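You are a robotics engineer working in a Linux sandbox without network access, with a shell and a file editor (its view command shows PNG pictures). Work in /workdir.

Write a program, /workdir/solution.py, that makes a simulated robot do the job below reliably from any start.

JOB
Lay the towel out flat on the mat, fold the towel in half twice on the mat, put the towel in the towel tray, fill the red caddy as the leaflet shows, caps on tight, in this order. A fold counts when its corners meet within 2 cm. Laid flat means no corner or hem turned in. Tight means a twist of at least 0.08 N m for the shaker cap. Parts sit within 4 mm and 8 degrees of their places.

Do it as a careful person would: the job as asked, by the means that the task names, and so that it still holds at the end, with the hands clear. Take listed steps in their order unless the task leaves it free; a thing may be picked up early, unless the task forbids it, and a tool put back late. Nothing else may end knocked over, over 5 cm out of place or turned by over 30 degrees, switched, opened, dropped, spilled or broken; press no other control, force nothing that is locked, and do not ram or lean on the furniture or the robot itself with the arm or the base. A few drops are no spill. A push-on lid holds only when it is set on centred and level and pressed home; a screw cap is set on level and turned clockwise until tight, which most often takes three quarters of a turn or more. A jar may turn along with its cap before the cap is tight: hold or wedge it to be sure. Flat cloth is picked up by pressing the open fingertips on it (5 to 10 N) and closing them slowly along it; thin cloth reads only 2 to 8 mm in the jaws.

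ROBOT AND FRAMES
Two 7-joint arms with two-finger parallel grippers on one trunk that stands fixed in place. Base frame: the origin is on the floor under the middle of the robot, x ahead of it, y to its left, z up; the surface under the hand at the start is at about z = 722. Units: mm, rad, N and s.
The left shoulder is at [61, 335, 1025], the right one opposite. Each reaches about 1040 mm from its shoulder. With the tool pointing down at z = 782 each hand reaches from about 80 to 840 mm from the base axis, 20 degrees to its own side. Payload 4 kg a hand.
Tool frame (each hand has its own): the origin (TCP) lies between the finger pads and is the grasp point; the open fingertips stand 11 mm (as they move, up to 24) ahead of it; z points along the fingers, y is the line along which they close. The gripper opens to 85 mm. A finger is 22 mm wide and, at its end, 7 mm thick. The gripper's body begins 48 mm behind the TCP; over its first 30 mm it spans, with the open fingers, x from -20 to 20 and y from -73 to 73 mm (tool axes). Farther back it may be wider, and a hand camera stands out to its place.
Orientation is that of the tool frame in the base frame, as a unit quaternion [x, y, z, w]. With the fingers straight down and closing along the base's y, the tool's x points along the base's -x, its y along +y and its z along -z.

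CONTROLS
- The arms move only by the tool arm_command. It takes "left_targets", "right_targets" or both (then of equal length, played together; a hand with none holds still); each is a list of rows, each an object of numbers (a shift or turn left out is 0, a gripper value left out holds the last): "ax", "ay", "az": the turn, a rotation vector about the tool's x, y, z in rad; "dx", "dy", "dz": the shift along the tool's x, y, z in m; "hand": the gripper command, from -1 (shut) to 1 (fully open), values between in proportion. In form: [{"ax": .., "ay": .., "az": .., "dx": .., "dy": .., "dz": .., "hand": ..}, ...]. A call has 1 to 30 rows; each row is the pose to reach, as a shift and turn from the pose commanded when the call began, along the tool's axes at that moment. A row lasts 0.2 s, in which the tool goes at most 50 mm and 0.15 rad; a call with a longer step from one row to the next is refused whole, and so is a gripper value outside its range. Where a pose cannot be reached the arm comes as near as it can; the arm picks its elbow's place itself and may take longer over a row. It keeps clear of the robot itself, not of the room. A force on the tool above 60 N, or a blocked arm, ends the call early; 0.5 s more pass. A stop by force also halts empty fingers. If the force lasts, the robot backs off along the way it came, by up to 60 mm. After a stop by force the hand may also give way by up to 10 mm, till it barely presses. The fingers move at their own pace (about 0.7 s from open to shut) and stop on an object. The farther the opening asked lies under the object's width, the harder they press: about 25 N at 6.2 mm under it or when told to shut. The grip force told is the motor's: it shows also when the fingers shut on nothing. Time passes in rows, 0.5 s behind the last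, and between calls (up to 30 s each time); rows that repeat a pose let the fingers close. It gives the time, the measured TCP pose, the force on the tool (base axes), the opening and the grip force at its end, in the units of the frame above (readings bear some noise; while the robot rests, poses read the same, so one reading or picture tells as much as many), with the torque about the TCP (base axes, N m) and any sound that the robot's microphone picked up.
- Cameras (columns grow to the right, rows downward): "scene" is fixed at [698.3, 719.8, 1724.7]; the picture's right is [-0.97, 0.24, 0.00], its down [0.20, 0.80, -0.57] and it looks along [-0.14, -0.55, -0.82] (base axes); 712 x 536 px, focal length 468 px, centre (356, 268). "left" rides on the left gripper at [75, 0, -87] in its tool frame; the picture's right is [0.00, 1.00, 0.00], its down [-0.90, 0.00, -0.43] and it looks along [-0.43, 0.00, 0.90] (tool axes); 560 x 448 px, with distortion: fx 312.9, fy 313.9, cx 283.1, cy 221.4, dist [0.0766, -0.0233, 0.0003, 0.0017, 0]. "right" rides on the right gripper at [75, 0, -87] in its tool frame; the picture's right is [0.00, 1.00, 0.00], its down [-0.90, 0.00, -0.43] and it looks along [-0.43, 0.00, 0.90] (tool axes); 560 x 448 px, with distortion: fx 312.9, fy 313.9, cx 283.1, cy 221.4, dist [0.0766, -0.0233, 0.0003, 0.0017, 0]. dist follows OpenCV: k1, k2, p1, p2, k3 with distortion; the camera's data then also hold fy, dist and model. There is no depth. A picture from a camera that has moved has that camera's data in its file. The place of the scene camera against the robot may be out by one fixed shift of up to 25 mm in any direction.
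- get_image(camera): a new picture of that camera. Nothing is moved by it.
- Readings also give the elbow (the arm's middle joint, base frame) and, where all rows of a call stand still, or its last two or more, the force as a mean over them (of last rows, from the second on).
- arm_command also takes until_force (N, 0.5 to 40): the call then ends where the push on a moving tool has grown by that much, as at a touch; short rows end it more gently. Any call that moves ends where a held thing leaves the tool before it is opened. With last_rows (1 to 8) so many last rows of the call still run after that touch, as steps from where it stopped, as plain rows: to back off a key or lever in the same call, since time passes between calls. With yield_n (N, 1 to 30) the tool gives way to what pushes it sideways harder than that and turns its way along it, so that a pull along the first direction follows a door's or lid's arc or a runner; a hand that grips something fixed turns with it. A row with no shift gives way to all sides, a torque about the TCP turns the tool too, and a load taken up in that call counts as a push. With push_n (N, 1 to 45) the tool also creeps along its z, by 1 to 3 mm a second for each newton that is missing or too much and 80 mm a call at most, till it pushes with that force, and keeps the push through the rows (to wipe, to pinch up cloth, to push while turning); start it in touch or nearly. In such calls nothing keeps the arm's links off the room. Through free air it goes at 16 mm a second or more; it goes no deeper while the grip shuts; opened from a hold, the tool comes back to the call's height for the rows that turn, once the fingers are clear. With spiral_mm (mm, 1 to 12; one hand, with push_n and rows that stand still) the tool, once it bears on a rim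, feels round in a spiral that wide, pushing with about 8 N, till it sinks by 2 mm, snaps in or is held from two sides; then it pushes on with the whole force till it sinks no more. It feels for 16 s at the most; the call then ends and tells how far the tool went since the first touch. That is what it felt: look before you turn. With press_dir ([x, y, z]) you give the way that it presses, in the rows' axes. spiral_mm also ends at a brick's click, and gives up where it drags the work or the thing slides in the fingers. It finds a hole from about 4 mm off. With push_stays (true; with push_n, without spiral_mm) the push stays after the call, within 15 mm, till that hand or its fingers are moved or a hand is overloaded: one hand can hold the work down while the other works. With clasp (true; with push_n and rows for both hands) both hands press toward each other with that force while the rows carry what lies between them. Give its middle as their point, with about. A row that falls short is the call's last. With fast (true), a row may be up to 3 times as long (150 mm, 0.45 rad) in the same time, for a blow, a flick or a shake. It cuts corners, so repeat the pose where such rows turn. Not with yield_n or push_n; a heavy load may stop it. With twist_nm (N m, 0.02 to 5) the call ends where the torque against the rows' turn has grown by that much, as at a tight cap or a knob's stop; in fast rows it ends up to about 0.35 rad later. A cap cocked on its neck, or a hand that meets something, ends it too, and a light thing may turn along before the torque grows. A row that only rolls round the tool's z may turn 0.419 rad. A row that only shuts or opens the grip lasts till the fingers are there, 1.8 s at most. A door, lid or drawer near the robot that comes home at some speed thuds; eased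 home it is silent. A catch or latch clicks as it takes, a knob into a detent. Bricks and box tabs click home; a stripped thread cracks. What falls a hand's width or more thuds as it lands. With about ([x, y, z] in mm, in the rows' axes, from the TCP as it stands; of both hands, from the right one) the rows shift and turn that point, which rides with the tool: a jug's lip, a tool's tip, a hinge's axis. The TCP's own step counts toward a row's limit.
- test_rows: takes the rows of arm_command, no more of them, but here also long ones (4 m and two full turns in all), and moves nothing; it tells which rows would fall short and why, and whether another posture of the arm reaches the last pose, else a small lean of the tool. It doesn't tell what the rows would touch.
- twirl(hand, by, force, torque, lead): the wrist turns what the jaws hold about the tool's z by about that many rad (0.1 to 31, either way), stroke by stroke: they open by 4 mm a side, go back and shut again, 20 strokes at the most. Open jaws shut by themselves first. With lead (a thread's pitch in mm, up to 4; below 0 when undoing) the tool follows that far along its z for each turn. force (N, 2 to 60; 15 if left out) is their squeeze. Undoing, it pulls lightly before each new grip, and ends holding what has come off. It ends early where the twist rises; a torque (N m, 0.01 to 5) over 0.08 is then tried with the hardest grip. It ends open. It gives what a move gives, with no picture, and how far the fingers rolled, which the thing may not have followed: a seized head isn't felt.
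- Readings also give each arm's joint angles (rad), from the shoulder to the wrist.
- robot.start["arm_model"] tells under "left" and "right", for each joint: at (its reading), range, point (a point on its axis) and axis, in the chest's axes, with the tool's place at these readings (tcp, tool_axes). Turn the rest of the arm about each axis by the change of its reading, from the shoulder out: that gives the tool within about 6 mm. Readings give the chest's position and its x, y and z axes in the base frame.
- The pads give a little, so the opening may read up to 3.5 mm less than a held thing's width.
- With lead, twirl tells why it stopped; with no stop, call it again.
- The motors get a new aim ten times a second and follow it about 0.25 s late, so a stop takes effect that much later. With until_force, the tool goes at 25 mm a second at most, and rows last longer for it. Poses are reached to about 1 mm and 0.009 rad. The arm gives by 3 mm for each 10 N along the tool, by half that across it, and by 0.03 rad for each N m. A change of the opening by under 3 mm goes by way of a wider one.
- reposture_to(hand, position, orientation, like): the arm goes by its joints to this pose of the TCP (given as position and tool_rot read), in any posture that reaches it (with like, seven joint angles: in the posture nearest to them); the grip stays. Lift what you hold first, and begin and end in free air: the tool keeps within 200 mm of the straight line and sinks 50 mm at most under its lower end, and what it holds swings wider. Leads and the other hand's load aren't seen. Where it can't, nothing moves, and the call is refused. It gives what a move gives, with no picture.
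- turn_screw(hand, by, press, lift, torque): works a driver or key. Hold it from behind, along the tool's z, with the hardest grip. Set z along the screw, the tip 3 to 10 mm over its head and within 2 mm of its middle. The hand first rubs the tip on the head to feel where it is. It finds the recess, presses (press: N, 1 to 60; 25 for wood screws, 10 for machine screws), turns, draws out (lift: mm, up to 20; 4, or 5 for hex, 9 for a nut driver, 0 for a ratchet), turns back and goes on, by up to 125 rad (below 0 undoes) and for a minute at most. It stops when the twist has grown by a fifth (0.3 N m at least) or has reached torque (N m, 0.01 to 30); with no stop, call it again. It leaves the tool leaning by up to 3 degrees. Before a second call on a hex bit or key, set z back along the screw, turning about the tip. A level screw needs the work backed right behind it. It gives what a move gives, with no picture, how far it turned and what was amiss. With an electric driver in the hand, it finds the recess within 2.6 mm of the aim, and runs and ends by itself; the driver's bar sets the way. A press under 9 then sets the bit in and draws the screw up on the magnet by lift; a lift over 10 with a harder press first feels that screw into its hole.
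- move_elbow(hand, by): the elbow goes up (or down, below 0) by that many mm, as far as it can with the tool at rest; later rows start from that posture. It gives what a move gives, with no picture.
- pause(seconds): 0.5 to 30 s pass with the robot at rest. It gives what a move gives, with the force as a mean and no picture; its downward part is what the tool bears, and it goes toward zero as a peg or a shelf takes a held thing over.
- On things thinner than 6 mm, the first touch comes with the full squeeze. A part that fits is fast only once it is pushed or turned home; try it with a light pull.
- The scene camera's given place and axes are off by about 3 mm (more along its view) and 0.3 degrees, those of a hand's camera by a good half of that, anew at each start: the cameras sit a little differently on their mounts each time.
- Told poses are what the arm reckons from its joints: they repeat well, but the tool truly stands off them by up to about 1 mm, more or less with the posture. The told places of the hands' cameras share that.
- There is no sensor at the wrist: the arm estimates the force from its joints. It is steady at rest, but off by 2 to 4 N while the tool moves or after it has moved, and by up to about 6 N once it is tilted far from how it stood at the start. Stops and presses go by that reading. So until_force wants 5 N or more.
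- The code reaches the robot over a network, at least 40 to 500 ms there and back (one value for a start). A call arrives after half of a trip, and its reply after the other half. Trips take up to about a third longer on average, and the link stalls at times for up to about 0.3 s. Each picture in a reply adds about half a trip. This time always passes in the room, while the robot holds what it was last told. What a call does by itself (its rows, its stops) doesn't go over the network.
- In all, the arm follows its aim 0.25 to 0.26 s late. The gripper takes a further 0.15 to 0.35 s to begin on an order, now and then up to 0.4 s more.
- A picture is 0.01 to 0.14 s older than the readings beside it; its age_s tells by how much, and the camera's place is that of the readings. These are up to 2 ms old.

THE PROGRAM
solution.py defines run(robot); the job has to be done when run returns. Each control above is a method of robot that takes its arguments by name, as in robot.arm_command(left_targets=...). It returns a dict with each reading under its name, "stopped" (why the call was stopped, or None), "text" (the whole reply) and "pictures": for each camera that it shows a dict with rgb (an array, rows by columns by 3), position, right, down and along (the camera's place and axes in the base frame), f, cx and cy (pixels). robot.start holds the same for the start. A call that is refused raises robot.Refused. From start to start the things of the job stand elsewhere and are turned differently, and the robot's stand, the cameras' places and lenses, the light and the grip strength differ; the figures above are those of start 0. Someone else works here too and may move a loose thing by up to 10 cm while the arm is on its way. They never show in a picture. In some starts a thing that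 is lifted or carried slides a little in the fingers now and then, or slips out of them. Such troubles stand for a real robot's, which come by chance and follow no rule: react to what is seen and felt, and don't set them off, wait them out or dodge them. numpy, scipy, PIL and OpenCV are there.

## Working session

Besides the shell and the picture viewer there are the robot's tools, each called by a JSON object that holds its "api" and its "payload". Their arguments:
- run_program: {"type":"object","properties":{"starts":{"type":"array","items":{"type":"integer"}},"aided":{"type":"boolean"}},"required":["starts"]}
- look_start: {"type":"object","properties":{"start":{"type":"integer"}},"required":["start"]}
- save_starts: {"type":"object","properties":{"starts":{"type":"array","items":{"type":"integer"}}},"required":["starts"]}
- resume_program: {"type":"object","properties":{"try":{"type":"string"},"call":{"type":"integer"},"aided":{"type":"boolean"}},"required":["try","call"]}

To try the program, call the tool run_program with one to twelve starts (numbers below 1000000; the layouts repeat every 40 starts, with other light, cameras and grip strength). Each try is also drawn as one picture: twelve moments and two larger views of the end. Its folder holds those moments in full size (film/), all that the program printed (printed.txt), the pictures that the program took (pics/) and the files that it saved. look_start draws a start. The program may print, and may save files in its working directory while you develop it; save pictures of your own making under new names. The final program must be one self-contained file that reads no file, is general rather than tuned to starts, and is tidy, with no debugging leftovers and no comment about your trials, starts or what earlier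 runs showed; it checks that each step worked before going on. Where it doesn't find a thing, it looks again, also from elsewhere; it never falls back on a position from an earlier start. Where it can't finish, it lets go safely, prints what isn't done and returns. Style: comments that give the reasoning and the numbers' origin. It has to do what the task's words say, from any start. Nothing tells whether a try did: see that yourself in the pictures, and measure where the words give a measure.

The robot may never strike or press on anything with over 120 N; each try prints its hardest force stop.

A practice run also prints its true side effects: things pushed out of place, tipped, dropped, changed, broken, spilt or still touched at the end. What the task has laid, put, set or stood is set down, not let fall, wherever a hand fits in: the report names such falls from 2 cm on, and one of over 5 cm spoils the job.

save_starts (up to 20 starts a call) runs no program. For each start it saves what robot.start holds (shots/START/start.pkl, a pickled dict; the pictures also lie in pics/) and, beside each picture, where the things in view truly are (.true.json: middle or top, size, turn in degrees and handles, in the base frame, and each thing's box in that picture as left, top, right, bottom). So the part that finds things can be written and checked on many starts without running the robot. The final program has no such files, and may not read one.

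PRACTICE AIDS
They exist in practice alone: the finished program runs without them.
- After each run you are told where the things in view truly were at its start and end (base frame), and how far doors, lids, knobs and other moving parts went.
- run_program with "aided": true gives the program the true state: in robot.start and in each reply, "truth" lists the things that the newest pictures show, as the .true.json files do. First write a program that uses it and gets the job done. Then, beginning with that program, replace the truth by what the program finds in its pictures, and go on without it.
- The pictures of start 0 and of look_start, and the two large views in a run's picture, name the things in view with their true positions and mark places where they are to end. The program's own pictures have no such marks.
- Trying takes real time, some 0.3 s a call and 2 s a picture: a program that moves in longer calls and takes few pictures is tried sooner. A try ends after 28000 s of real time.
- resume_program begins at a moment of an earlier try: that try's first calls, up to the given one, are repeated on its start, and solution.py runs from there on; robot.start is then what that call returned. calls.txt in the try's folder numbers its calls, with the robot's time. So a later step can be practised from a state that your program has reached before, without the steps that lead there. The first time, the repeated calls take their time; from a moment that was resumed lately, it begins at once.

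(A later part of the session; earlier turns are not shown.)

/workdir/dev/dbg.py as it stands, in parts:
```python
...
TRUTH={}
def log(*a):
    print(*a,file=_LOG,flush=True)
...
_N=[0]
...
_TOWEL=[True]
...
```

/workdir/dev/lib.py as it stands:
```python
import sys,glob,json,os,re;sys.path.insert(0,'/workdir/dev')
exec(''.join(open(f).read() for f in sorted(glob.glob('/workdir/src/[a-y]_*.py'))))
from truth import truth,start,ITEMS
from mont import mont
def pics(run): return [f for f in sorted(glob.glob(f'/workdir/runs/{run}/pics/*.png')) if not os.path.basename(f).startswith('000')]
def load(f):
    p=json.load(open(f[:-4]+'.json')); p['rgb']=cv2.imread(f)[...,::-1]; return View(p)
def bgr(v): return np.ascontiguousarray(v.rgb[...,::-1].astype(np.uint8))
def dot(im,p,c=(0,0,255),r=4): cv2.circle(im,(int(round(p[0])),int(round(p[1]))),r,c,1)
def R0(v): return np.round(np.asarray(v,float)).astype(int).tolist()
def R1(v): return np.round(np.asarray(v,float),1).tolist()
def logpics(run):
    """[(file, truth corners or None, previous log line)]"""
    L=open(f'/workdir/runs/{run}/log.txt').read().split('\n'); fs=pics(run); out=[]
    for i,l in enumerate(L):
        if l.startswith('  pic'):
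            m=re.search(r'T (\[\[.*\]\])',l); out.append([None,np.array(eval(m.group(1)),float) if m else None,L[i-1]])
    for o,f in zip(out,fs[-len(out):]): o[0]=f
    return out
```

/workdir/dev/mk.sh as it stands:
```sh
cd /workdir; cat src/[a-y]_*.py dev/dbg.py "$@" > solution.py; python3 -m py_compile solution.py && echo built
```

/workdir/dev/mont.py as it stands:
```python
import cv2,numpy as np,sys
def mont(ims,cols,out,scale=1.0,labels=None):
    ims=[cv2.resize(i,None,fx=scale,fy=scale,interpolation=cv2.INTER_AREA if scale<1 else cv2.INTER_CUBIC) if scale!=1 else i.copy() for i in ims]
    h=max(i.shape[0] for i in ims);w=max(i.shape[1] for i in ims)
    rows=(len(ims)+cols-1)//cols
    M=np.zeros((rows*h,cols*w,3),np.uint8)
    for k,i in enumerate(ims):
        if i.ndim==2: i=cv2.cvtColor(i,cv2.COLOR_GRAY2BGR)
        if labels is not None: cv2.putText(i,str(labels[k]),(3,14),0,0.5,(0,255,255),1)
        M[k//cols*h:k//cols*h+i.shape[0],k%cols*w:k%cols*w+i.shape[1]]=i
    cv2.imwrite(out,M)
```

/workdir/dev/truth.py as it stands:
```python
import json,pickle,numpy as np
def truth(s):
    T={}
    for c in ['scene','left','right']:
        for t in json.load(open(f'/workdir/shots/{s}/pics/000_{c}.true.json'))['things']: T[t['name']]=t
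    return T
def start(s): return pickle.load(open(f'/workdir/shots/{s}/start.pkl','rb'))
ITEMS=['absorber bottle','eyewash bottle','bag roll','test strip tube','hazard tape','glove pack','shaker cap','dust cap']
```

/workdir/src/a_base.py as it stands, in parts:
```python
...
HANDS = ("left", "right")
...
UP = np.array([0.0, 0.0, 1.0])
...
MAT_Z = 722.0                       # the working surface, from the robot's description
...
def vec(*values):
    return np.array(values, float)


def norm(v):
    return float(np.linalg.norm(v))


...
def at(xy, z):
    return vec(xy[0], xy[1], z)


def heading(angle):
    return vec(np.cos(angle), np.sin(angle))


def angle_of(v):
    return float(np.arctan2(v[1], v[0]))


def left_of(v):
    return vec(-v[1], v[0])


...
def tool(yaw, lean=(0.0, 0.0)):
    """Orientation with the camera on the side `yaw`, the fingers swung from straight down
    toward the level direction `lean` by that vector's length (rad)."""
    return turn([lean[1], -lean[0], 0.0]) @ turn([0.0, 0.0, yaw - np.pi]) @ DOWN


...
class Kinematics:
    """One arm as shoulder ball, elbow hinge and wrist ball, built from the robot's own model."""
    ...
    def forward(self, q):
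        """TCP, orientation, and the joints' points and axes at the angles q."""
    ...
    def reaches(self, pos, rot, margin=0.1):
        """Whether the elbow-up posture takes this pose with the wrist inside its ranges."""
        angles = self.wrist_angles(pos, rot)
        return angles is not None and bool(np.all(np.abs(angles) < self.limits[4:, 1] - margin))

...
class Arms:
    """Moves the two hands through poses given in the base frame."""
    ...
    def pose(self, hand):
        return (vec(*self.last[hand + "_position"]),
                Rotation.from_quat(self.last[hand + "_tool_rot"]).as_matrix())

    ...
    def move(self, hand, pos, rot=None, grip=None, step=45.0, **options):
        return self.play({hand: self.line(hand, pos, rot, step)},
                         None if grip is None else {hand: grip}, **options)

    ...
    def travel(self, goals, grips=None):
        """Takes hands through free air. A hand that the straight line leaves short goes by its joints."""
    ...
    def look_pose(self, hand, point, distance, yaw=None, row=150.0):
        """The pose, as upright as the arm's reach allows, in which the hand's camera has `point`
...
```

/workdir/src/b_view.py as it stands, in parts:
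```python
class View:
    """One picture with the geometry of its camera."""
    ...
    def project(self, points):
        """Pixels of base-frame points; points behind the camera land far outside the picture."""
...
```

```bash
cd /workdir && cat > dev/t2.py <<'E'
from lib import *
st=start(0); k=Kinematics(st,'left'); print(k.hand_length,k.upper,k.fore,k.limits.tolist())
for q4 in (k.limits[3,1],k.limits[3,1]-0.02,0.3,0.1):
    q=k.q0.copy(); q[3]=q4; p=k.forward(q)[2]; print(q4,norm(p[5]-p[1]))
E
cd dev && python3 t2.py; cat > /workdir/dev/f1.py <<'E'
import json,traceback
_TOWEL[0]=False
def shot(A,hand,tag):
    r=A.robot.get_image(camera=hand); _N[0]+=1
    for t in r.get('truth') or []: TRUTH[t['name']]=t
    p,R=A.pose(hand); META.append(dict(tag=tag,hand=hand,pos=p.tolist(),rot=R.tolist()))
    return View(r['pictures'][hand])
META=[]
NAMES=['absorber bottle','eyewash bottle','bag roll','test strip tube','hazard tape','glove pack','shaker cap','dust cap']
def run(robot):
    try: body(robot)
    except Exception: log('R EXC',traceback.format_exc()[-600:])
    json.dump(dict(meta=META,truth=TRUTH),open('meta.json','w'))
def body(robot):
    A=Arms(robot)
    for t in robot.start['truth']: TRUTH[t['name']]=t
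    for x in (420,720):
        A.travel({'left':A.look_pose('left',vec(x,330,MAT_Z),540,0.0),'right':A.look_pose('right',vec(x,-170,MAT_Z),540,0.0)})
        for h in HANDS: shot(A,h,'survey')
    tray=vec(*TRUTH['tray']['top'])
    A.travel({'right':A.look_pose('right',tray,400,0.0)}); shot(A,'right','tray')
    A.travel({'right':(vec(430,-430,1080),tool(0.0))})
    for x,y in ((760,520),(450,520)):
        A.travel({'left':A.look_pose('left',vec(x,y,MAT_Z),450)}); shot(A,'left','survey')
    c=vec(*TRUTH['spill kit caddy']['centre']); out=angle_of(c-A.kin['left'].shoulder)
    for dy in (-1.57,0,1.57):
        A.travel({'left':A.look_pose('left',at(c,750),250,out+dy,130)}); shot(A,'left','caddy')
        A.travel({'left':A.look_pose('left',at(c,750)-at(heading(out+dy),0)*0,330,out+dy,190)}); shot(A,'left','caddy')
    for n in NAMES:
        if n not in TRUTH: continue
        p=vec(*TRUTH[n]['centre']); out=angle_of(p-A.kin['left'].shoulder)
        try:
            A.travel({'left':A.look_pose('left',p,260,out,170)}); shot(A,'left',n)
            for lean in sorted(np.arange(-0.6,0.9,0.05),key=abs):
                rot=tool(out,heading(out)*lean); pos=at(p,850)-rot[:,2]*10
                if A.kin['left'].reaches(pos,rot): break
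            A.travel({'left':(pos,rot)}); shot(A,'left',n)
            A.move('left',pos+UP*40-at(heading(out),0)*np.sign(lean)*40)
        except Failed as e: log('R fail',n,e)
E
cd /workdir; bash dev/mk.sh dev/f1.py
```

```text
309.5000161550884 420.76684755336885 314.3446834288756 [[-3.05433, 3.05433], [-2.19911, 2.19911], [-3.05433, 3.05433], [0.03491, 2.53073], [-3.05433, 3.05433], [-2.04204, 2.04204], [-3.05433, 3.05433]]
2.53073 246.37616684129696
2.51073 252.6252798167054
0.3 727.513359556501
0.1 734.3485299410394
built
```

{"api": "run_program", "payload": {"starts": [40,41,86,53,94,65,107,72,74,117,123,140], "aided": true}}

```text
start 40: the program ran to its end; ended at 68 s after 65 calls; force stops 0; side effects: none; picture: runs/019_start40/film.png
truly, at the start (base frame, mm): towel middle [850.0, 152.0, 740.0], its own corners [[795.0, 213.0, 723.0], [898.0, 227.0, 723.0], [889.0, 139.0, 754.0], [771.0, 48.0, 723.0]], 30% lying open; mat top [650.0, 5.0, 722.0], turned -90.0 degrees; tray top [560.0, -390.0, 724.0], turned -90.0 degrees; spill kit caddy middle [448.0, 384.0, 736.0], turned -92.0 degrees; absorber bottle middle [869.0, 449.0, 757.0], turned 42.0 degrees; eyewash bottle middle [611.0, 376.0, 757.0], turned 120.0 degrees; bag roll middle [719.0, 213.0, 757.0], turned 67.0 degrees; test strip tube middle [697.0, 548.0, 750.0], turned -3.0 degrees; hazard tape middle [697.0, 366.0, 729.0], turned 6.0 degrees; glove pack middle [549.0, 237.0, 752.0], turned -119.0 degrees; shaker cap middle [634.0, 449.0, 727.0], turned -110.0 degrees; dust cap middle [640.0, 544.0, 730.0], turned 150.0 degrees; towel tray middle [560.0, -390.0, 735.0], turned -90.0 degrees
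truly, at the end (base frame, mm): towel middle [850.0, 152.0, 740.0], its own corners [[795.0, 213.0, 723.0], [898.0, 227.0, 723.0], [889.0, 139.0, 754.0], [771.0, 48.0, 723.0]], 30% lying open; mat top [650.0, 5.0, 722.0], turned -90.0 degrees; tray top [560.0, -390.0, 724.0], turned -90.0 degrees; spill kit caddy middle [448.0, 384.0, 736.0], turned -92.0 degrees; absorber bottle middle [869.0, 449.0, 757.0], turned 42.0 degrees; eyewash bottle middle [611.0, 376.0, 757.0], turned 120.0 degrees; bag roll middle [719.0, 213.0, 757.0], turned 67.0 degrees; test strip tube middle [697.0, 548.0, 750.0], turned -3.0 degrees; hazard tape middle [697.0, 366.0, 729.0], turned 6.0 degrees; glove pack middle [549.0, 237.0, 752.0], turned -119.0 degrees; shaker cap middle [634.0, 449.0, 727.0], turned -110.0 degrees; dust cap middle [640.0, 544.0, 730.0], turned 150.0 degrees; towel tray middle [560.0, -390.0, 735.0], turned -90.0 degrees

start 41: the program ran to its end; ended at 80 s after 66 calls; force stops 0; side effects: none; picture: runs/019_start41/film.png
truly, at the start (base frame, mm): towel middle [773.0, 80.0, 743.0], its own corners [[738.0, 155.0, 725.0], [832.0, 109.0, 728.0], [798.0, 44.0, 767.0], [674.0, -12.0, 723.0]], 27% lying open; mat top [650.0, 5.0, 722.0], turned -90.0 degrees; tray top [560.0, -390.0, 724.0], turned -90.0 degrees; spill kit caddy middle [492.0, 299.0, 738.0], turned -126.0 degrees; absorber bottle middle [862.0, 295.0, 757.0], turned 87.0 degrees; eyewash bottle middle [719.0, 444.0, 757.0], turned -5.0 degrees; bag roll middle [774.0, 395.0, 755.0], turned -167.0 degrees; test strip tube middle [630.0, 402.0, 750.0], turned -101.0 degrees; hazard tape middle [661.0, 311.0, 729.0], turned 166.0 degrees; glove pack middle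 [814.0, 521.0, 750.0], turned 11.0 degrees; shaker cap middle [546.0, 494.0, 727.0], turned 113.0 degrees; dust cap middle [628.0, 224.0, 732.0], turned 76.0 degrees; towel tray middle [560.0, -390.0, 735.0], turned -90.0 degrees
truly, at the end (base frame, mm): towel middle [773.0, 80.0, 743.0], its own corners [[738.0, 155.0, 725.0], [832.0, 109.0, 728.0], [798.0, 44.0, 767.0], [674.0, -12.0, 723.0]], 27% lying open; mat top [650.0, 5.0, 722.0], turned -90.0 degrees; tray top [560.0, -390.0, 724.0], turned -90.0 degrees; spill kit caddy middle [492.0, 299.0, 738.0], turned -126.0 degrees; absorber bottle middle [862.0, 295.0, 757.0], turned 87.0 degrees; eyewash bottle middle [719.0, 444.0, 757.0], turned -5.0 degrees; bag roll middle [774.0, 395.0, 755.0], turned -167.0 degrees; test strip tube middle [630.0, 402.0, 750.0], turned -101.0 degrees; hazard tape middle [661.0, 311.0, 729.0], turned 166.0 degrees; glove pack middle [814.0, 521.0, 750.0], turned 11.0 degrees; shaker cap middle [546.0, 494.0, 727.0], turned 113.0 degrees; dust cap middle [628.0, 224.0, 732.0], turned 76.0 degrees; towel tray middle [560.0, -390.0, 735.0], turned -90.0 degrees

start 86: the program ran to its end; ended at 67 s after 65 calls; force stops 0; side effects: none; picture: runs/019_start86/film.png
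truly, at the start (base frame, mm): towel middle [781.0, 174.0, 738.0], its own corners [[723.0, 242.0, 723.0], [841.0, 243.0, 726.0], [841.0, 164.0, 750.0], [684.0, 89.0, 723.0]], 28% lying open; mat top [600.0, 5.0, 722.0], turned -90.0 degrees; tray top [510.0, -390.0, 724.0], turned -90.0 degrees; spill kit caddy middle [418.0, 268.0, 738.0], turned 81.0 degrees; absorber bottle middle [660.0, 416.0, 757.0], turned 19.0 degrees; eyewash bottle middle [644.0, 198.0, 759.0], turned 9.0 degrees; bag roll middle [784.0, 383.0, 755.0], turned -175.0 degrees; test strip tube middle [545.0, 391.0, 750.0], turned -157.0 degrees; hazard tape middle [380.0, 467.0, 729.0], turned 16.0 degrees; glove pack middle [550.0, 458.0, 750.0], turned 87.0 degrees; shaker cap middle [577.0, 522.0, 727.0], turned -15.0 degrees; dust cap middle [524.0, 267.0, 732.0], turned -72.0 degrees
truly, at the end (base frame, mm): towel middle [781.0, 174.0, 738.0], its own corners [[723.0, 242.0, 723.0], [841.0, 243.0, 726.0], [841.0, 164.0, 750.0], [684.0, 89.0, 723.0]], 28% lying open; mat top [600.0, 5.0, 722.0], turned -90.0 degrees; tray top [510.0, -390.0, 724.0], turned -90.0 degrees; spill kit caddy middle [418.0, 268.0, 738.0], turned 81.0 degrees; absorber bottle middle [660.0, 416.0, 757.0], turned 19.0 degrees; eyewash bottle middle [644.0, 198.0, 759.0], turned 9.0 degrees; bag roll middle [784.0, 383.0, 755.0], turned -175.0 degrees; test strip tube middle [545.0, 391.0, 750.0], turned -157.0 degrees; hazard tape middle [380.0, 467.0, 729.0], turned 16.0 degrees; glove pack middle [550.0, 458.0, 750.0], turned 87.0 degrees; shaker cap middle [577.0, 522.0, 727.0], turned -15.0 degrees; dust cap middle [524.0, 267.0, 732.0], turned -72.0 degrees; towel tray middle [510.0, -390.0, 735.0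], turned -90.0 degrees

start 53: the program ran to its end; ended at 90 s after 65 calls; force stops 0; side effects: none; picture: runs/019_start53/film.png
truly, at the start (base frame, mm): towel middle [655.0, 200.0, 741.0], its own corners [[585.0, 240.0, 723.0], [690.0, 276.0, 726.0], [715.0, 212.0, 743.0], [595.0, 60.0, 723.0]], 29% lying open; mat top [500.0, 5.0, 722.0], turned -90.0 degrees; tray top [410.0, -390.0, 724.0], turned -90.0 degrees; spill kit caddy middle [309.0, 363.0, 736.0], turned -87.0 degrees; absorber bottle middle [726.0, 312.0, 757.0], turned 139.0 degrees; eyewash bottle middle [643.0, 549.0, 757.0], turned 50.0 degrees; bag roll middle [485.0, 322.0, 755.0], turned -156.0 degrees; test strip tube middle [615.0, 465.0, 750.0], turned 8.0 degrees; hazard tape middle [621.0, 346.0, 729.0], turned 171.0 degrees; glove pack middle [443.0, 182.0, 752.0], turned 169.0 degrees; shaker cap middle [497.0, 487.0, 727.0], turned -117.0 degrees; dust cap middle [470.0, 405.0, 730.0], turned -107.0 degrees; towel tray middle [410.0, -390.0, 735.0], turned -90.0 degrees; leaflet middle [746.0, -420.0, 804.0], turned -91.0 degrees
truly, at the end (base frame, mm): towel middle [655.0, 200.0, 741.0], its own corners [[585.0, 240.0, 723.0], [690.0, 276.0, 726.0], [715.0, 212.0, 743.0], [595.0, 60.0, 723.0]], 29% lying open; mat top [500.0, 5.0, 722.0], turned -90.0 degrees; tray top [410.0, -390.0, 724.0], turned -90.0 degrees; spill kit caddy middle [309.0, 363.0, 736.0], turned -87.0 degrees; absorber bottle middle [726.0, 312.0, 757.0], turned 139.0 degrees; eyewash bottle middle [643.0, 549.0, 757.0], turned 50.0 degrees; bag roll middle [485.0, 322.0, 755.0], turned -156.0 degrees; test strip tube middle [615.0, 465.0, 750.0], turned 8.0 degrees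; hazard tape middle [621.0, 346.0, 729.0], turned 171.0 degrees; glove pack middle [443.0, 182.0, 752.0], turned 169.0 degrees; shaker cap middle [497.0, 487.0, 727.0], turned -117.0 degrees; dust cap middle [470.0, 405.0, 730.0], turned -107.0 degrees; towel tray middle [410.0, -390.0, 735.0], turned -90.0 degrees; leaflet middle [746.0, -420.0, 804.0], turned -91.0 degrees

start 94: the program ran to its end; ended at 78 s after 65 calls; force stops 0; side effects: none; picture: runs/019_start94/film.png
truly, at the start (base frame, mm): towel middle [747.0, 207.0, 740.0], its own corners [[707.0, 252.0, 723.0], [811.0, 253.0, 731.0], [778.0, 194.0, 752.0], [642.0, 101.0, 723.0]], 27% lying open; mat top [600.0, 105.0, 722.0], turned -90.0 degrees; tray top [510.0, -290.0, 724.0], turned -90.0 degrees; spill kit caddy middle [508.0, 307.0, 738.0], turned -141.0 degrees; absorber bottle middle [627.0, 465.0, 757.0], turned 61.0 degrees; eyewash bottle middle [379.0, 590.0, 757.0], turned -78.0 degrees; bag roll middle [663.0, 271.0, 757.0], turned 88.0 degrees; test strip tube middle [369.0, 405.0, 750.0], turned 119.0 degrees; hazard tape middle [855.0, 511.0, 729.0], turned 47.0 degrees; glove pack middle [807.0, 383.0, 751.0], turned 74.0 degrees; shaker cap middle [686.0, 383.0, 727.0], turned -13.0 degrees; dust cap middle [678.0, 568.0, 730.0], turned 23.0 degrees; towel tray middle [510.0, -290.0, 735.0], turned -90.0 degrees
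truly, at the end (base frame, mm): towel middle [747.0, 207.0, 740.0], its own corners [[707.0, 252.0, 723.0], [811.0, 253.0, 731.0], [778.0, 194.0, 752.0], [642.0, 101.0, 723.0]], 27% lying open; mat top [600.0, 105.0, 722.0], turned -90.0 degrees; tray top [510.0, -290.0, 724.0], turned -90.0 degrees; spill kit caddy middle [508.0, 307.0, 738.0], turned -141.0 degrees; absorber bottle middle [627.0, 465.0, 757.0], turned 61.0 degrees; eyewash bottle middle [379.0, 590.0, 757.0], turned -78.0 degrees; bag roll middle [663.0, 271.0, 757.0], turned 88.0 degrees; test strip tube middle [369.0, 405.0, 750.0], turned 119.0 degrees; hazard tape middle [855.0, 511.0, 729.0], turned 47.0 degrees; glove pack middle [807.0, 383.0, 751.0], turned 74.0 degrees; shaker cap middle [686.0, 383.0, 727.0], turned -13.0 degrees; dust cap middle [678.0, 568.0, 730.0], turned 23.0 degrees; towel tray middle [510.0, -290.0, 735.0], turned -90.0 degrees; lockout padlock middle [440.0, -643.0, 755.0], turned -8.0 degrees; pocket lamp middle [523.0, -658.0, 753.0], turned -90.0 degrees

start 65: the program ran to its end; ended at 83 s after 65 calls; force stops 0; side effects: none; picture: runs/019_start65/film.png
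truly, at the start (base frame, mm): towel middle [661.0, 81.0, 741.0], its own corners [[633.0, 163.0, 726.0], [719.0, 104.0, 723.0], [773.0, 0.0, 723.0], [561.0, 1.0, 723.0]], 31% lying open; mat top [500.0, 5.0, 722.0], turned -90.0 degrees; tray top [410.0, -390.0, 724.0], turned -90.0 degrees; spill kit caddy middle [383.0, 272.0, 738.0], turned 107.0 degrees; absorber bottle middle [779.0, 361.0, 757.0], turned 99.0 degrees; eyewash bottle middle [459.0, 419.0, 757.0], turned -31.0 degrees; bag roll middle [324.0, 459.0, 755.0], turned 87.0 degrees; test strip tube middle [526.0, 299.0, 750.0], turned 159.0 degrees; hazard tape middle [654.0, 278.0, 731.0], turned 41.0 degrees; glove pack middle [266.0, 464.0, 750.0], turned 139.0 degrees; shaker cap middle [632.0, 391.0, 727.0], turned -176.0 degrees; dust cap middle [640.0, 507.0, 730.0], turned 12.0 degrees; towel tray middle [410.0, -390.0, 735.0], turned -90.0 degrees
truly, at the end (base frame, mm): towel middle [661.0, 81.0, 741.0], its own corners [[633.0, 163.0, 726.0], [719.0, 104.0, 723.0], [773.0, 0.0, 723.0], [561.0, 1.0, 723.0]], 31% lying open; mat top [500.0, 5.0, 722.0], turned -90.0 degrees; tray top [410.0, -390.0, 724.0], turned -90.0 degrees; spill kit caddy middle [383.0, 272.0, 738.0], turned 107.0 degrees; absorber bottle middle [779.0, 361.0, 757.0], turned 99.0 degrees; eyewash bottle middle [459.0, 419.0, 757.0], turned -31.0 degrees; test strip tube middle [526.0, 299.0, 750.0], turned 159.0 degrees; hazard tape middle [654.0, 278.0, 731.0], turned 41.0 degrees; shaker cap middle [632.0, 391.0, 727.0], turned -176.0 degrees; dust cap middle [640.0, 507.0, 730.0], turned 12.0 degrees; towel tray middle [410.0, -390.0, 735.0], turned -90.0 degrees

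start 107: the program ran to its end; ended at 81 s after 65 calls; force stops 0; side effects: none; picture: runs/019_start107/film.png
truly, at the start (base frame, mm): towel middle [759.0, 213.0, 743.0], its own corners [[723.0, 287.0, 723.0], [833.0, 239.0, 723.0], [804.0, 195.0, 749.0], [634.0, 169.0, 740.0]], 28% lying open; mat top [600.0, 55.0, 722.0], turned -90.0 degrees; tray top [510.0, -340.0, 724.0], turned -90.0 degrees; spill kit caddy middle [387.0, 336.0, 738.0], turned 90.0 degrees; absorber bottle middle [779.0, 584.0, 757.0], turned 101.0 degrees; eyewash bottle middle [840.0, 465.0, 757.0], turned 101.0 degrees; bag roll middle [564.0, 255.0, 757.0], turned -23.0 degrees; test strip tube middle [667.0, 469.0, 750.0], turned -145.0 degrees; hazard tape middle [541.0, 432.0, 729.0], turned 31.0 degrees; glove pack middle [646.0, 187.0, 752.0], turned -90.0 degrees; shaker cap middle [657.0, 344.0, 727.0], turned 66.0 degrees; dust cap middle [501.0, 572.0, 730.0], turned -160.0 degrees; towel tray middle [510.0, -340.0, 735.0], turned -90.0 degrees
truly, at the end (base frame, mm): towel middle [759.0, 213.0, 743.0], its own corners [[723.0, 287.0, 723.0], [833.0, 239.0, 723.0], [804.0, 195.0, 749.0], [634.0, 169.0, 740.0]], 28% lying open; mat top [600.0, 55.0, 722.0], turned -90.0 degrees; tray top [510.0, -340.0, 724.0], turned -90.0 degrees; spill kit caddy middle [387.0, 336.0, 738.0], turned 90.0 degrees; absorber bottle middle [779.0, 584.0, 757.0], turned 101.0 degrees; eyewash bottle middle [840.0, 465.0, 757.0], turned 101.0 degrees; bag roll middle [564.0, 255.0, 757.0], turned -23.0 degrees; test strip tube middle [667.0, 469.0, 750.0], turned -145.0 degrees; hazard tape middle [541.0, 432.0, 729.0], turned 31.0 degrees; glove pack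 middle [646.0, 187.0, 752.0], turned -90.0 degrees; shaker cap middle [657.0, 344.0, 727.0], turned 66.0 degrees; dust cap middle [501.0, 572.0, 730.0], turned -160.0 degrees; towel tray middle [510.0, -340.0, 735.0], turned -90.0 degrees; lockout padlock middle [440.0, -693.0, 755.0], turned -8.0 degrees; pocket lamp middle [523.0, -708.0, 753.0], turned -90.0 degrees

start 72: the program ran to its end; ended at 79 s after 66 calls; force stops 0; side effects: none; picture: runs/019_start72/film.png
truly, at the start (base frame, mm): towel middle [856.0, 262.0, 741.0], its own corners [[813.0, 313.0, 723.0], [917.0, 324.0, 723.0], [889.0, 218.0, 759.0], [730.0, 188.0, 723.0]], 29% lying open; mat top [650.0, 105.0, 722.0], turned -90.0 degrees; tray top [560.0, -290.0, 724.0], turned -90.0 degrees; spill kit caddy middle [458.0, 593.0, 736.0], turned -79.0 degrees; absorber bottle middle [689.0, 655.0, 757.0], turned 165.0 degrees; eyewash bottle middle [644.0, 386.0, 757.0], turned 165.0 degrees; bag roll middle [672.0, 552.0, 755.0], turned -104.0 degrees; test strip tube middle [491.0, 385.0, 750.0], turned 87.0 degrees; hazard tape middle [779.0, 336.0, 731.0], turned -10.0 degrees; glove pack middle [429.0, 436.0, 750.0], turned -140.0 degrees; shaker cap middle [546.0, 347.0, 729.0], turned 37.0 degrees; dust cap middle [678.0, 440.0, 730.0], turned -178.0 degrees
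truly, at the end (base frame, mm): towel middle [856.0, 262.0, 741.0], its own corners [[813.0, 313.0, 723.0], [917.0, 324.0, 723.0], [889.0, 218.0, 759.0], [730.0, 188.0, 723.0]], 29% lying open; mat top [650.0, 105.0, 722.0], turned -90.0 degrees; tray top [560.0, -290.0, 724.0], turned -90.0 degrees; spill kit caddy middle [458.0, 593.0, 736.0], turned -79.0 degrees; absorber bottle middle [689.0, 655.0, 757.0], turned 165.0 degrees; eyewash bottle middle [644.0, 386.0, 757.0], turned 165.0 degrees; bag roll middle [672.0, 552.0, 755.0], turned -104.0 degrees; test strip tube middle [491.0, 385.0, 750.0], turned 87.0 degrees; hazard tape middle [779.0, 336.0, 731.0], turned -10.0 degrees; glove pack middle [429.0, 436.0, 750.0], turned -140.0 degrees; shaker cap middle [546.0, 347.0, 729.0], turned 37.0 degrees; dust cap middle [678.0, 440.0, 730.0], turned -178.0 degrees; towel tray middle [560.0, -290.0, 735.0], turned -90.0 degrees; lockout padlock middle [490.0, -643.0, 755.0], turned -8.0 degrees; pocket lamp middle [573.0, -658.0, 753.0], turned -90.0 degrees

start 74: the program ran to its end; ended at 77 s after 65 calls; force stops 0; side effects: none; picture: runs/019_start74/film.png
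truly, at the start (base frame, mm): towel middle [653.0, 160.0, 739.0], its own corners [[610.0, 211.0, 723.0], [716.0, 216.0, 724.0], [755.0, 64.0, 730.0], [507.0, 99.0, 723.0]], 34% lying open; mat top [500.0, 5.0, 722.0], turned -90.0 degrees; spill kit caddy middle [303.0, 378.0, 736.0], turned -94.0 degrees; absorber bottle middle [447.0, 138.0, 759.0], turned 98.0 degrees; eyewash bottle middle [361.0, 552.0, 757.0], turned 25.0 degrees; bag roll middle [463.0, 272.0, 756.0], turned 108.0 degrees; test strip tube middle [421.0, 407.0, 750.0], turned -125.0 degrees; hazard tape middle [367.0, 207.0, 731.0], turned -58.0 degrees; glove pack middle [531.0, 308.0, 750.0], turned 32.0 degrees; shaker cap middle [603.0, 367.0, 727.0], turned -33.0 degrees; dust cap middle [691.0, 472.0, 730.0], turned 75.0 degrees; towel tray middle [410.0, -390.0, 735.0], turned -90.0 degrees
truly, at the end (base frame, mm): towel middle [653.0, 160.0, 739.0], its own corners [[610.0, 211.0, 723.0], [716.0, 216.0, 724.0], [755.0, 64.0, 730.0], [507.0, 99.0, 723.0]], 34% lying open; mat top [500.0, 5.0, 722.0], turned -90.0 degrees; tray top [410.0, -390.0, 724.0], turned -90.0 degrees; spill kit caddy middle [303.0, 378.0, 736.0], turned -94.0 degrees; absorber bottle middle [447.0, 138.0, 759.0], turned 98.0 degrees; eyewash bottle middle [361.0, 552.0, 757.0], turned 25.0 degrees; bag roll middle [463.0, 272.0, 756.0], turned 108.0 degrees; test strip tube middle [421.0, 407.0, 750.0], turned -125.0 degrees; glove pack middle [531.0, 308.0, 750.0], turned 32.0 degrees; shaker cap middle [603.0, 367.0, 727.0], turned -33.0 degrees; dust cap middle [691.0, 472.0, 730.0], turned 75.0 degrees; towel tray middle [410.0, -390.0, 735.0], turned -90.0 degrees; leaflet middle [746.0, -418.0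, 804.0], turned -89.0 degrees

start 117: the program ran to its end; ended at 76 s after 66 calls; force stops 0; side effects: none; picture: runs/019_start117/film.png
truly, at the start (base frame, mm): towel middle [705.0, 156.0, 745.0], its own corners [[648.0, 194.0, 723.0], [764.0, 213.0, 730.0], [735.0, 164.0, 738.0], [670.0, 24.0, 723.0]], 24% lying open; mat top [600.0, 5.0, 722.0], turned -90.0 degrees; tray top [510.0, -390.0, 724.0], turned -90.0 degrees; spill kit caddy middle [543.0, 226.0, 738.0], turned 86.0 degrees; absorber bottle middle [547.0, 432.0, 757.0], turned 50.0 degrees; eyewash bottle middle [452.0, 505.0, 757.0], turned 133.0 degrees; test strip tube middle [744.0, 431.0, 750.0], turned 175.0 degrees; hazard tape middle [825.0, 363.0, 729.0], turned 54.0 degrees; glove pack middle [716.0, 321.0, 750.0], turned 166.0 degrees; shaker cap middle [390.0, 311.0, 727.0], turned 28.0 degrees; dust cap middle [695.0, 507.0, 730.0], turned -91.0 degrees; towel tray middle [510.0, -390.0, 735.0], turned -90.0 degrees
truly, at the end (base frame, mm): towel middle [705.0, 156.0, 745.0], its own corners [[648.0, 194.0, 723.0], [764.0, 213.0, 730.0], [735.0, 164.0, 738.0], [670.0, 24.0, 723.0]], 24% lying open; mat top [600.0, 5.0, 722.0], turned -90.0 degrees; tray top [510.0, -390.0, 724.0], turned -90.0 degrees; spill kit caddy middle [543.0, 226.0, 738.0], turned 86.0 degrees; absorber bottle middle [547.0, 432.0, 757.0], turned 50.0 degrees; eyewash bottle middle [452.0, 505.0, 757.0], turned 133.0 degrees; test strip tube middle [744.0, 431.0, 750.0], turned 175.0 degrees; hazard tape middle [825.0, 363.0, 729.0], turned 54.0 degrees; glove pack middle [716.0, 321.0, 750.0], turned 166.0 degrees; dust cap middle [695.0, 507.0, 730.0], turned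 -91.0 degrees; towel tray middle [510.0, -390.0, 735.0], turned -90.0 degrees

start 123: the program ran to its end; ended at 87 s after 60 calls; force stops 0; side effects: none; picture: runs/019_start123/film.png
truly, at the start (base frame, mm): towel middle [789.0, 144.0, 744.0], its own corners [[739.0, 174.0, 723.0], [890.0, 227.0, 721.0], [916.0, 60.0, 740.0], [699.0, 48.0, 723.0]], 35% lying open; mat top [600.0, 55.0, 722.0], turned -90.0 degrees; tray top [510.0, -340.0, 724.0], turned -90.0 degrees; spill kit caddy middle [420.0, 406.0, 736.0], turned -90.0 degrees; absorber bottle middle [683.0, 606.0, 757.0], turned -68.0 degrees; eyewash bottle middle [546.0, 537.0, 757.0], turned 49.0 degrees; test strip tube middle [566.0, 351.0, 750.0], turned -106.0 degrees; hazard tape middle [632.0, 328.0, 731.0], turned -104.0 degrees; glove pack middle [880.0, 518.0, 750.0], turned -18.0 degrees; shaker cap middle [770.0, 338.0, 727.0], turned -40.0 degrees; dust cap middle [579.0, 396.0, 730.0], turned 89.0 degrees; towel tray middle [510.0, -340.0, 735.0], turned -90.0 degrees
truly, at the end (base frame, mm): towel middle [789.0, 144.0, 744.0], its own corners [[739.0, 174.0, 723.0], [890.0, 227.0, 721.0], [916.0, 60.0, 740.0], [699.0, 48.0, 723.0]], 35% lying open; mat top [600.0, 55.0, 722.0], turned -90.0 degrees; tray top [510.0, -340.0, 724.0], turned -90.0 degrees; spill kit caddy middle [420.0, 406.0, 736.0], turned -90.0 degrees; absorber bottle middle [683.0, 606.0, 757.0], turned -68.0 degrees; eyewash bottle middle [546.0, 537.0, 757.0], turned 49.0 degrees; test strip tube middle [566.0, 351.0, 750.0], turned -106.0 degrees; hazard tape middle [632.0, 328.0, 731.0], turned -104.0 degrees; glove pack middle [880.0, 518.0, 750.0], turned -18.0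 degrees; shaker cap middle [770.0, 338.0, 727.0], turned -40.0 degrees; dust cap middle [579.0, 396.0, 730.0], turned 89.0 degrees; towel tray middle [510.0, -340.0, 735.0], turned -90.0 degrees; lockout padlock middle [440.0, -693.0, 755.0], turned -8.0 degrees; pocket lamp middle [523.0, -708.0, 753.0], turned -90.0 degrees

start 140: the program ran to its end; ended at 97 s after 66 calls; force stops 0; side effects: none; picture: runs/019_start140/film.png
truly, at the start (base frame, mm): towel middle [740.0, 94.0, 741.0], its own corners [[681.0, 182.0, 723.0], [796.0, 160.0, 723.0], [761.0, 43.0, 776.0], [618.0, -40.0, 723.0]], 35% lying open; mat top [600.0, 5.0, 722.0], turned -90.0 degrees; tray top [510.0, -390.0, 724.0], turned -90.0 degrees; spill kit caddy middle [417.0, 263.0, 738.0], turned -85.0 degrees; absorber bottle middle [620.0, 425.0, 757.0], turned 53.0 degrees; eyewash bottle middle [796.0, 312.0, 757.0], turned 23.0 degrees; bag roll middle [609.0, 565.0, 755.0], turned 14.0 degrees; test strip tube middle [754.0, 476.0, 750.0], turned -14.0 degrees; hazard tape middle [658.0, 292.0, 729.0], turned -43.0 degrees; glove pack middle [579.0, 285.0, 751.0], turned 13.0 degrees; shaker cap middle [472.0, 483.0, 727.0], turned -51.0 degrees; dust cap middle [770.0, 190.0, 732.0], turned 19.0 degrees; towel tray middle [510.0, -390.0, 735.0], turned -90.0 degrees
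truly, at the end (base frame, mm): towel middle [740.0, 94.0, 741.0], its own corners [[681.0, 182.0, 723.0], [796.0, 160.0, 723.0], [761.0, 43.0, 776.0], [618.0, -40.0, 723.0]], 35% lying open; mat top [600.0, 5.0, 722.0], turned -90.0 degrees; tray top [510.0, -390.0, 724.0], turned -90.0 degrees; spill kit caddy middle [417.0, 263.0, 738.0], turned -85.0 degrees; absorber bottle middle [620.0, 425.0, 757.0], turned 53.0 degrees; eyewash bottle middle [796.0, 312.0, 757.0], turned 23.0 degrees; bag roll middle [609.0, 565.0, 755.0], turned 14.0 degrees; test strip tube middle [754.0, 476.0, 750.0], turned -14.0 degrees; hazard tape middle [658.0, 292.0, 729.0], turned -43.0 degrees; glove pack middle [579.0, 285.0, 751.0], turned 13.0 degrees; shaker cap middle [472.0, 483.0, 727.0], turned -51.0 degrees; dust cap middle [770.0, 190.0, 732.0], turned 19.0 degrees; towel tray middle [510.0, -390.0, 735.0], turned -90.0 degrees
```

```bash
cd /workdir && cat >> dev/lib.py <<'E'
def dataset(n='019'):
    out={}
    for d in sorted(glob.glob(f'/workdir/runs/{n}_*')):
        run=d.split('/')[-1]; M=json.load(open(d+'/meta.json')); fs=pics(run)[-len(M['meta']):]
        out[int(run.split('start')[1])]=([dict(m,file=f) for m,f in zip(M['meta'],fs)],M['truth'])
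    return out
E
cat > dev/t2.py <<'E'
from lib import *
D=dataset(); ims=[];lab=[]
for s in (40,72):
    M,T=D[s]
    for m in [m for m in M if m['tag']=='caddy'][:6:1 if s==40 else 2]:
        ims.append(bgr(load(m['file']))[:330,60:500]); lab.append(s)
mont(ims,3,'a.png',1.3,lab)
E
cd dev; python3 t2.py; grep -h '^R' ../runs/019_*/log.txt; grep -c reposture ../runs/019_*/log.txt | cut -d: -f2 | tr '\n' ' '
```

```text
0 1 0 1 0 1 0 0 1 0 0 0 
```

View /workdir/dev/a.png

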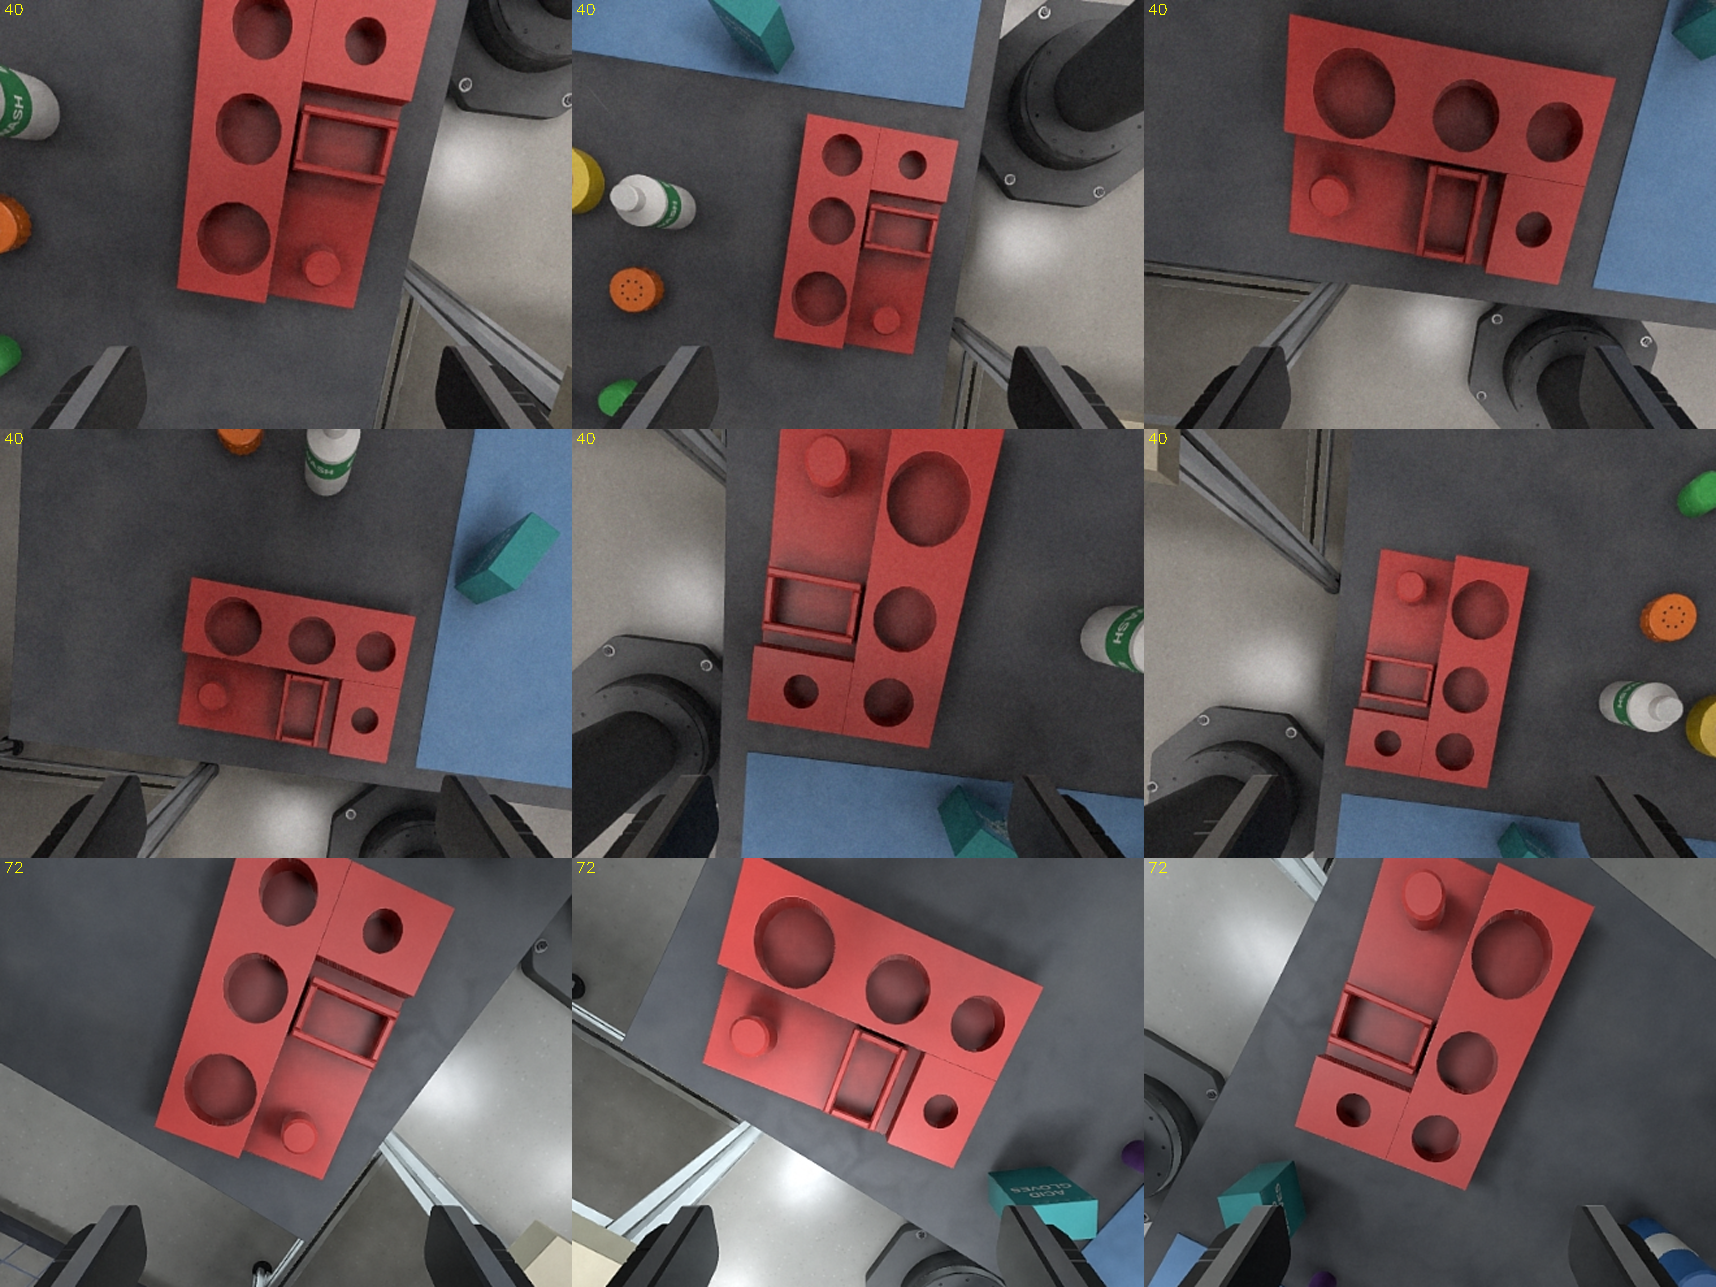

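```bash
cd /workdir && cat > dev/t2.py <<'E'
from lib import *
D=dataset(); ims=[];lab=[]
S=4.0
for s,idx in ((72,(2,4)),(40,(2,4))):
    M,T=D[s]; c=T['spill kit caddy']; u=heading(np.radians(c['yaw']))
    for i in idx:
        v=load([m for m in M if m['tag']=='caddy'][i]['file'])
        a,b=np.meshgrid(np.arange(-100,100,1/S),np.arange(70,-70,-1/S))
        P=np.dstack([c['centre'][0]+a*u[0]-b*u[1],c['centre'][1]+a*u[1]+b*u[0],np.full(a.shape,752.)])
        px=v.project(P).astype(np.float32); im=cv2.remap(bgr(v),px[...,0],px[...,1],cv2.INTER_CUBIC)
        for x in range(-100,100,10):
            for y in range(-60,70,10): cv2.circle(im,(int((x+100)*S),int((70-y)*S)),2 if x%50==0 and y%50==0 else 1,(255,255,255),-1)
        o=v.origin-c['centre']; ims.append(im); lab.append(f'{s} cam {R0([o[:2]@u,o[:2]@left_of(u),v.origin[2]])}')
mont(ims,2,'a.png',1.0,lab)
E
cd dev; python3 t2.py
```

```text
(no output)
```

View /workdir/dev/a.png

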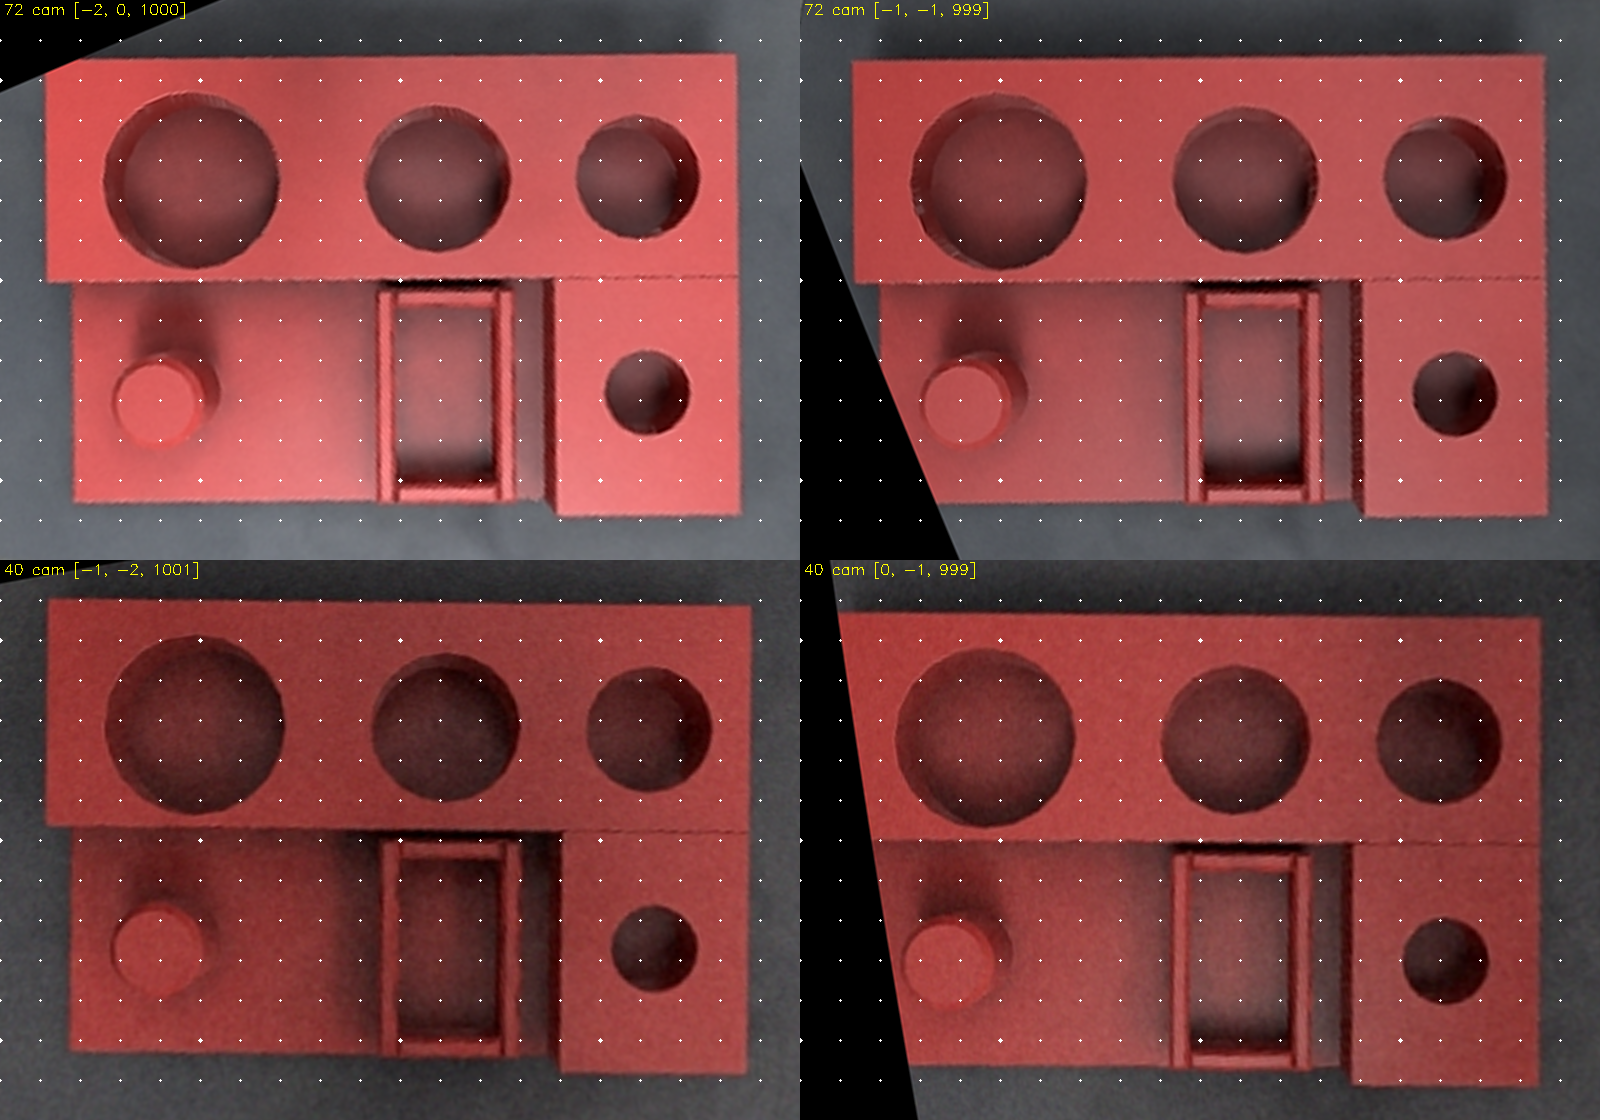

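```bash
cd /workdir && cat > dev/t2.py <<'E'
from lib import *
D=dataset(); ims=[];lab=[]
for s in (40,86,94,107,140):
    M,T=D[s]
    for k in (0,1):
      for n in ITEMS:
        ms=[m for m in M if m['tag']==n]
        if not ms: ims.append(np.zeros((130,130,3),np.uint8)); continue
        v=load(ms[k]['file']); p=v.project(vec(*T[n]['centre'])); r=45 if k==0 else 65
        ims.append(cv2.resize(cv2.getRectSubPix(bgr(v),(2*r,2*r),tuple(map(float,p))),(130,130),interpolation=cv2.INTER_CUBIC))
mont(ims,16,'a.png',0.85)
E
cd dev; python3 t2.py
```

```text
(no output)
```

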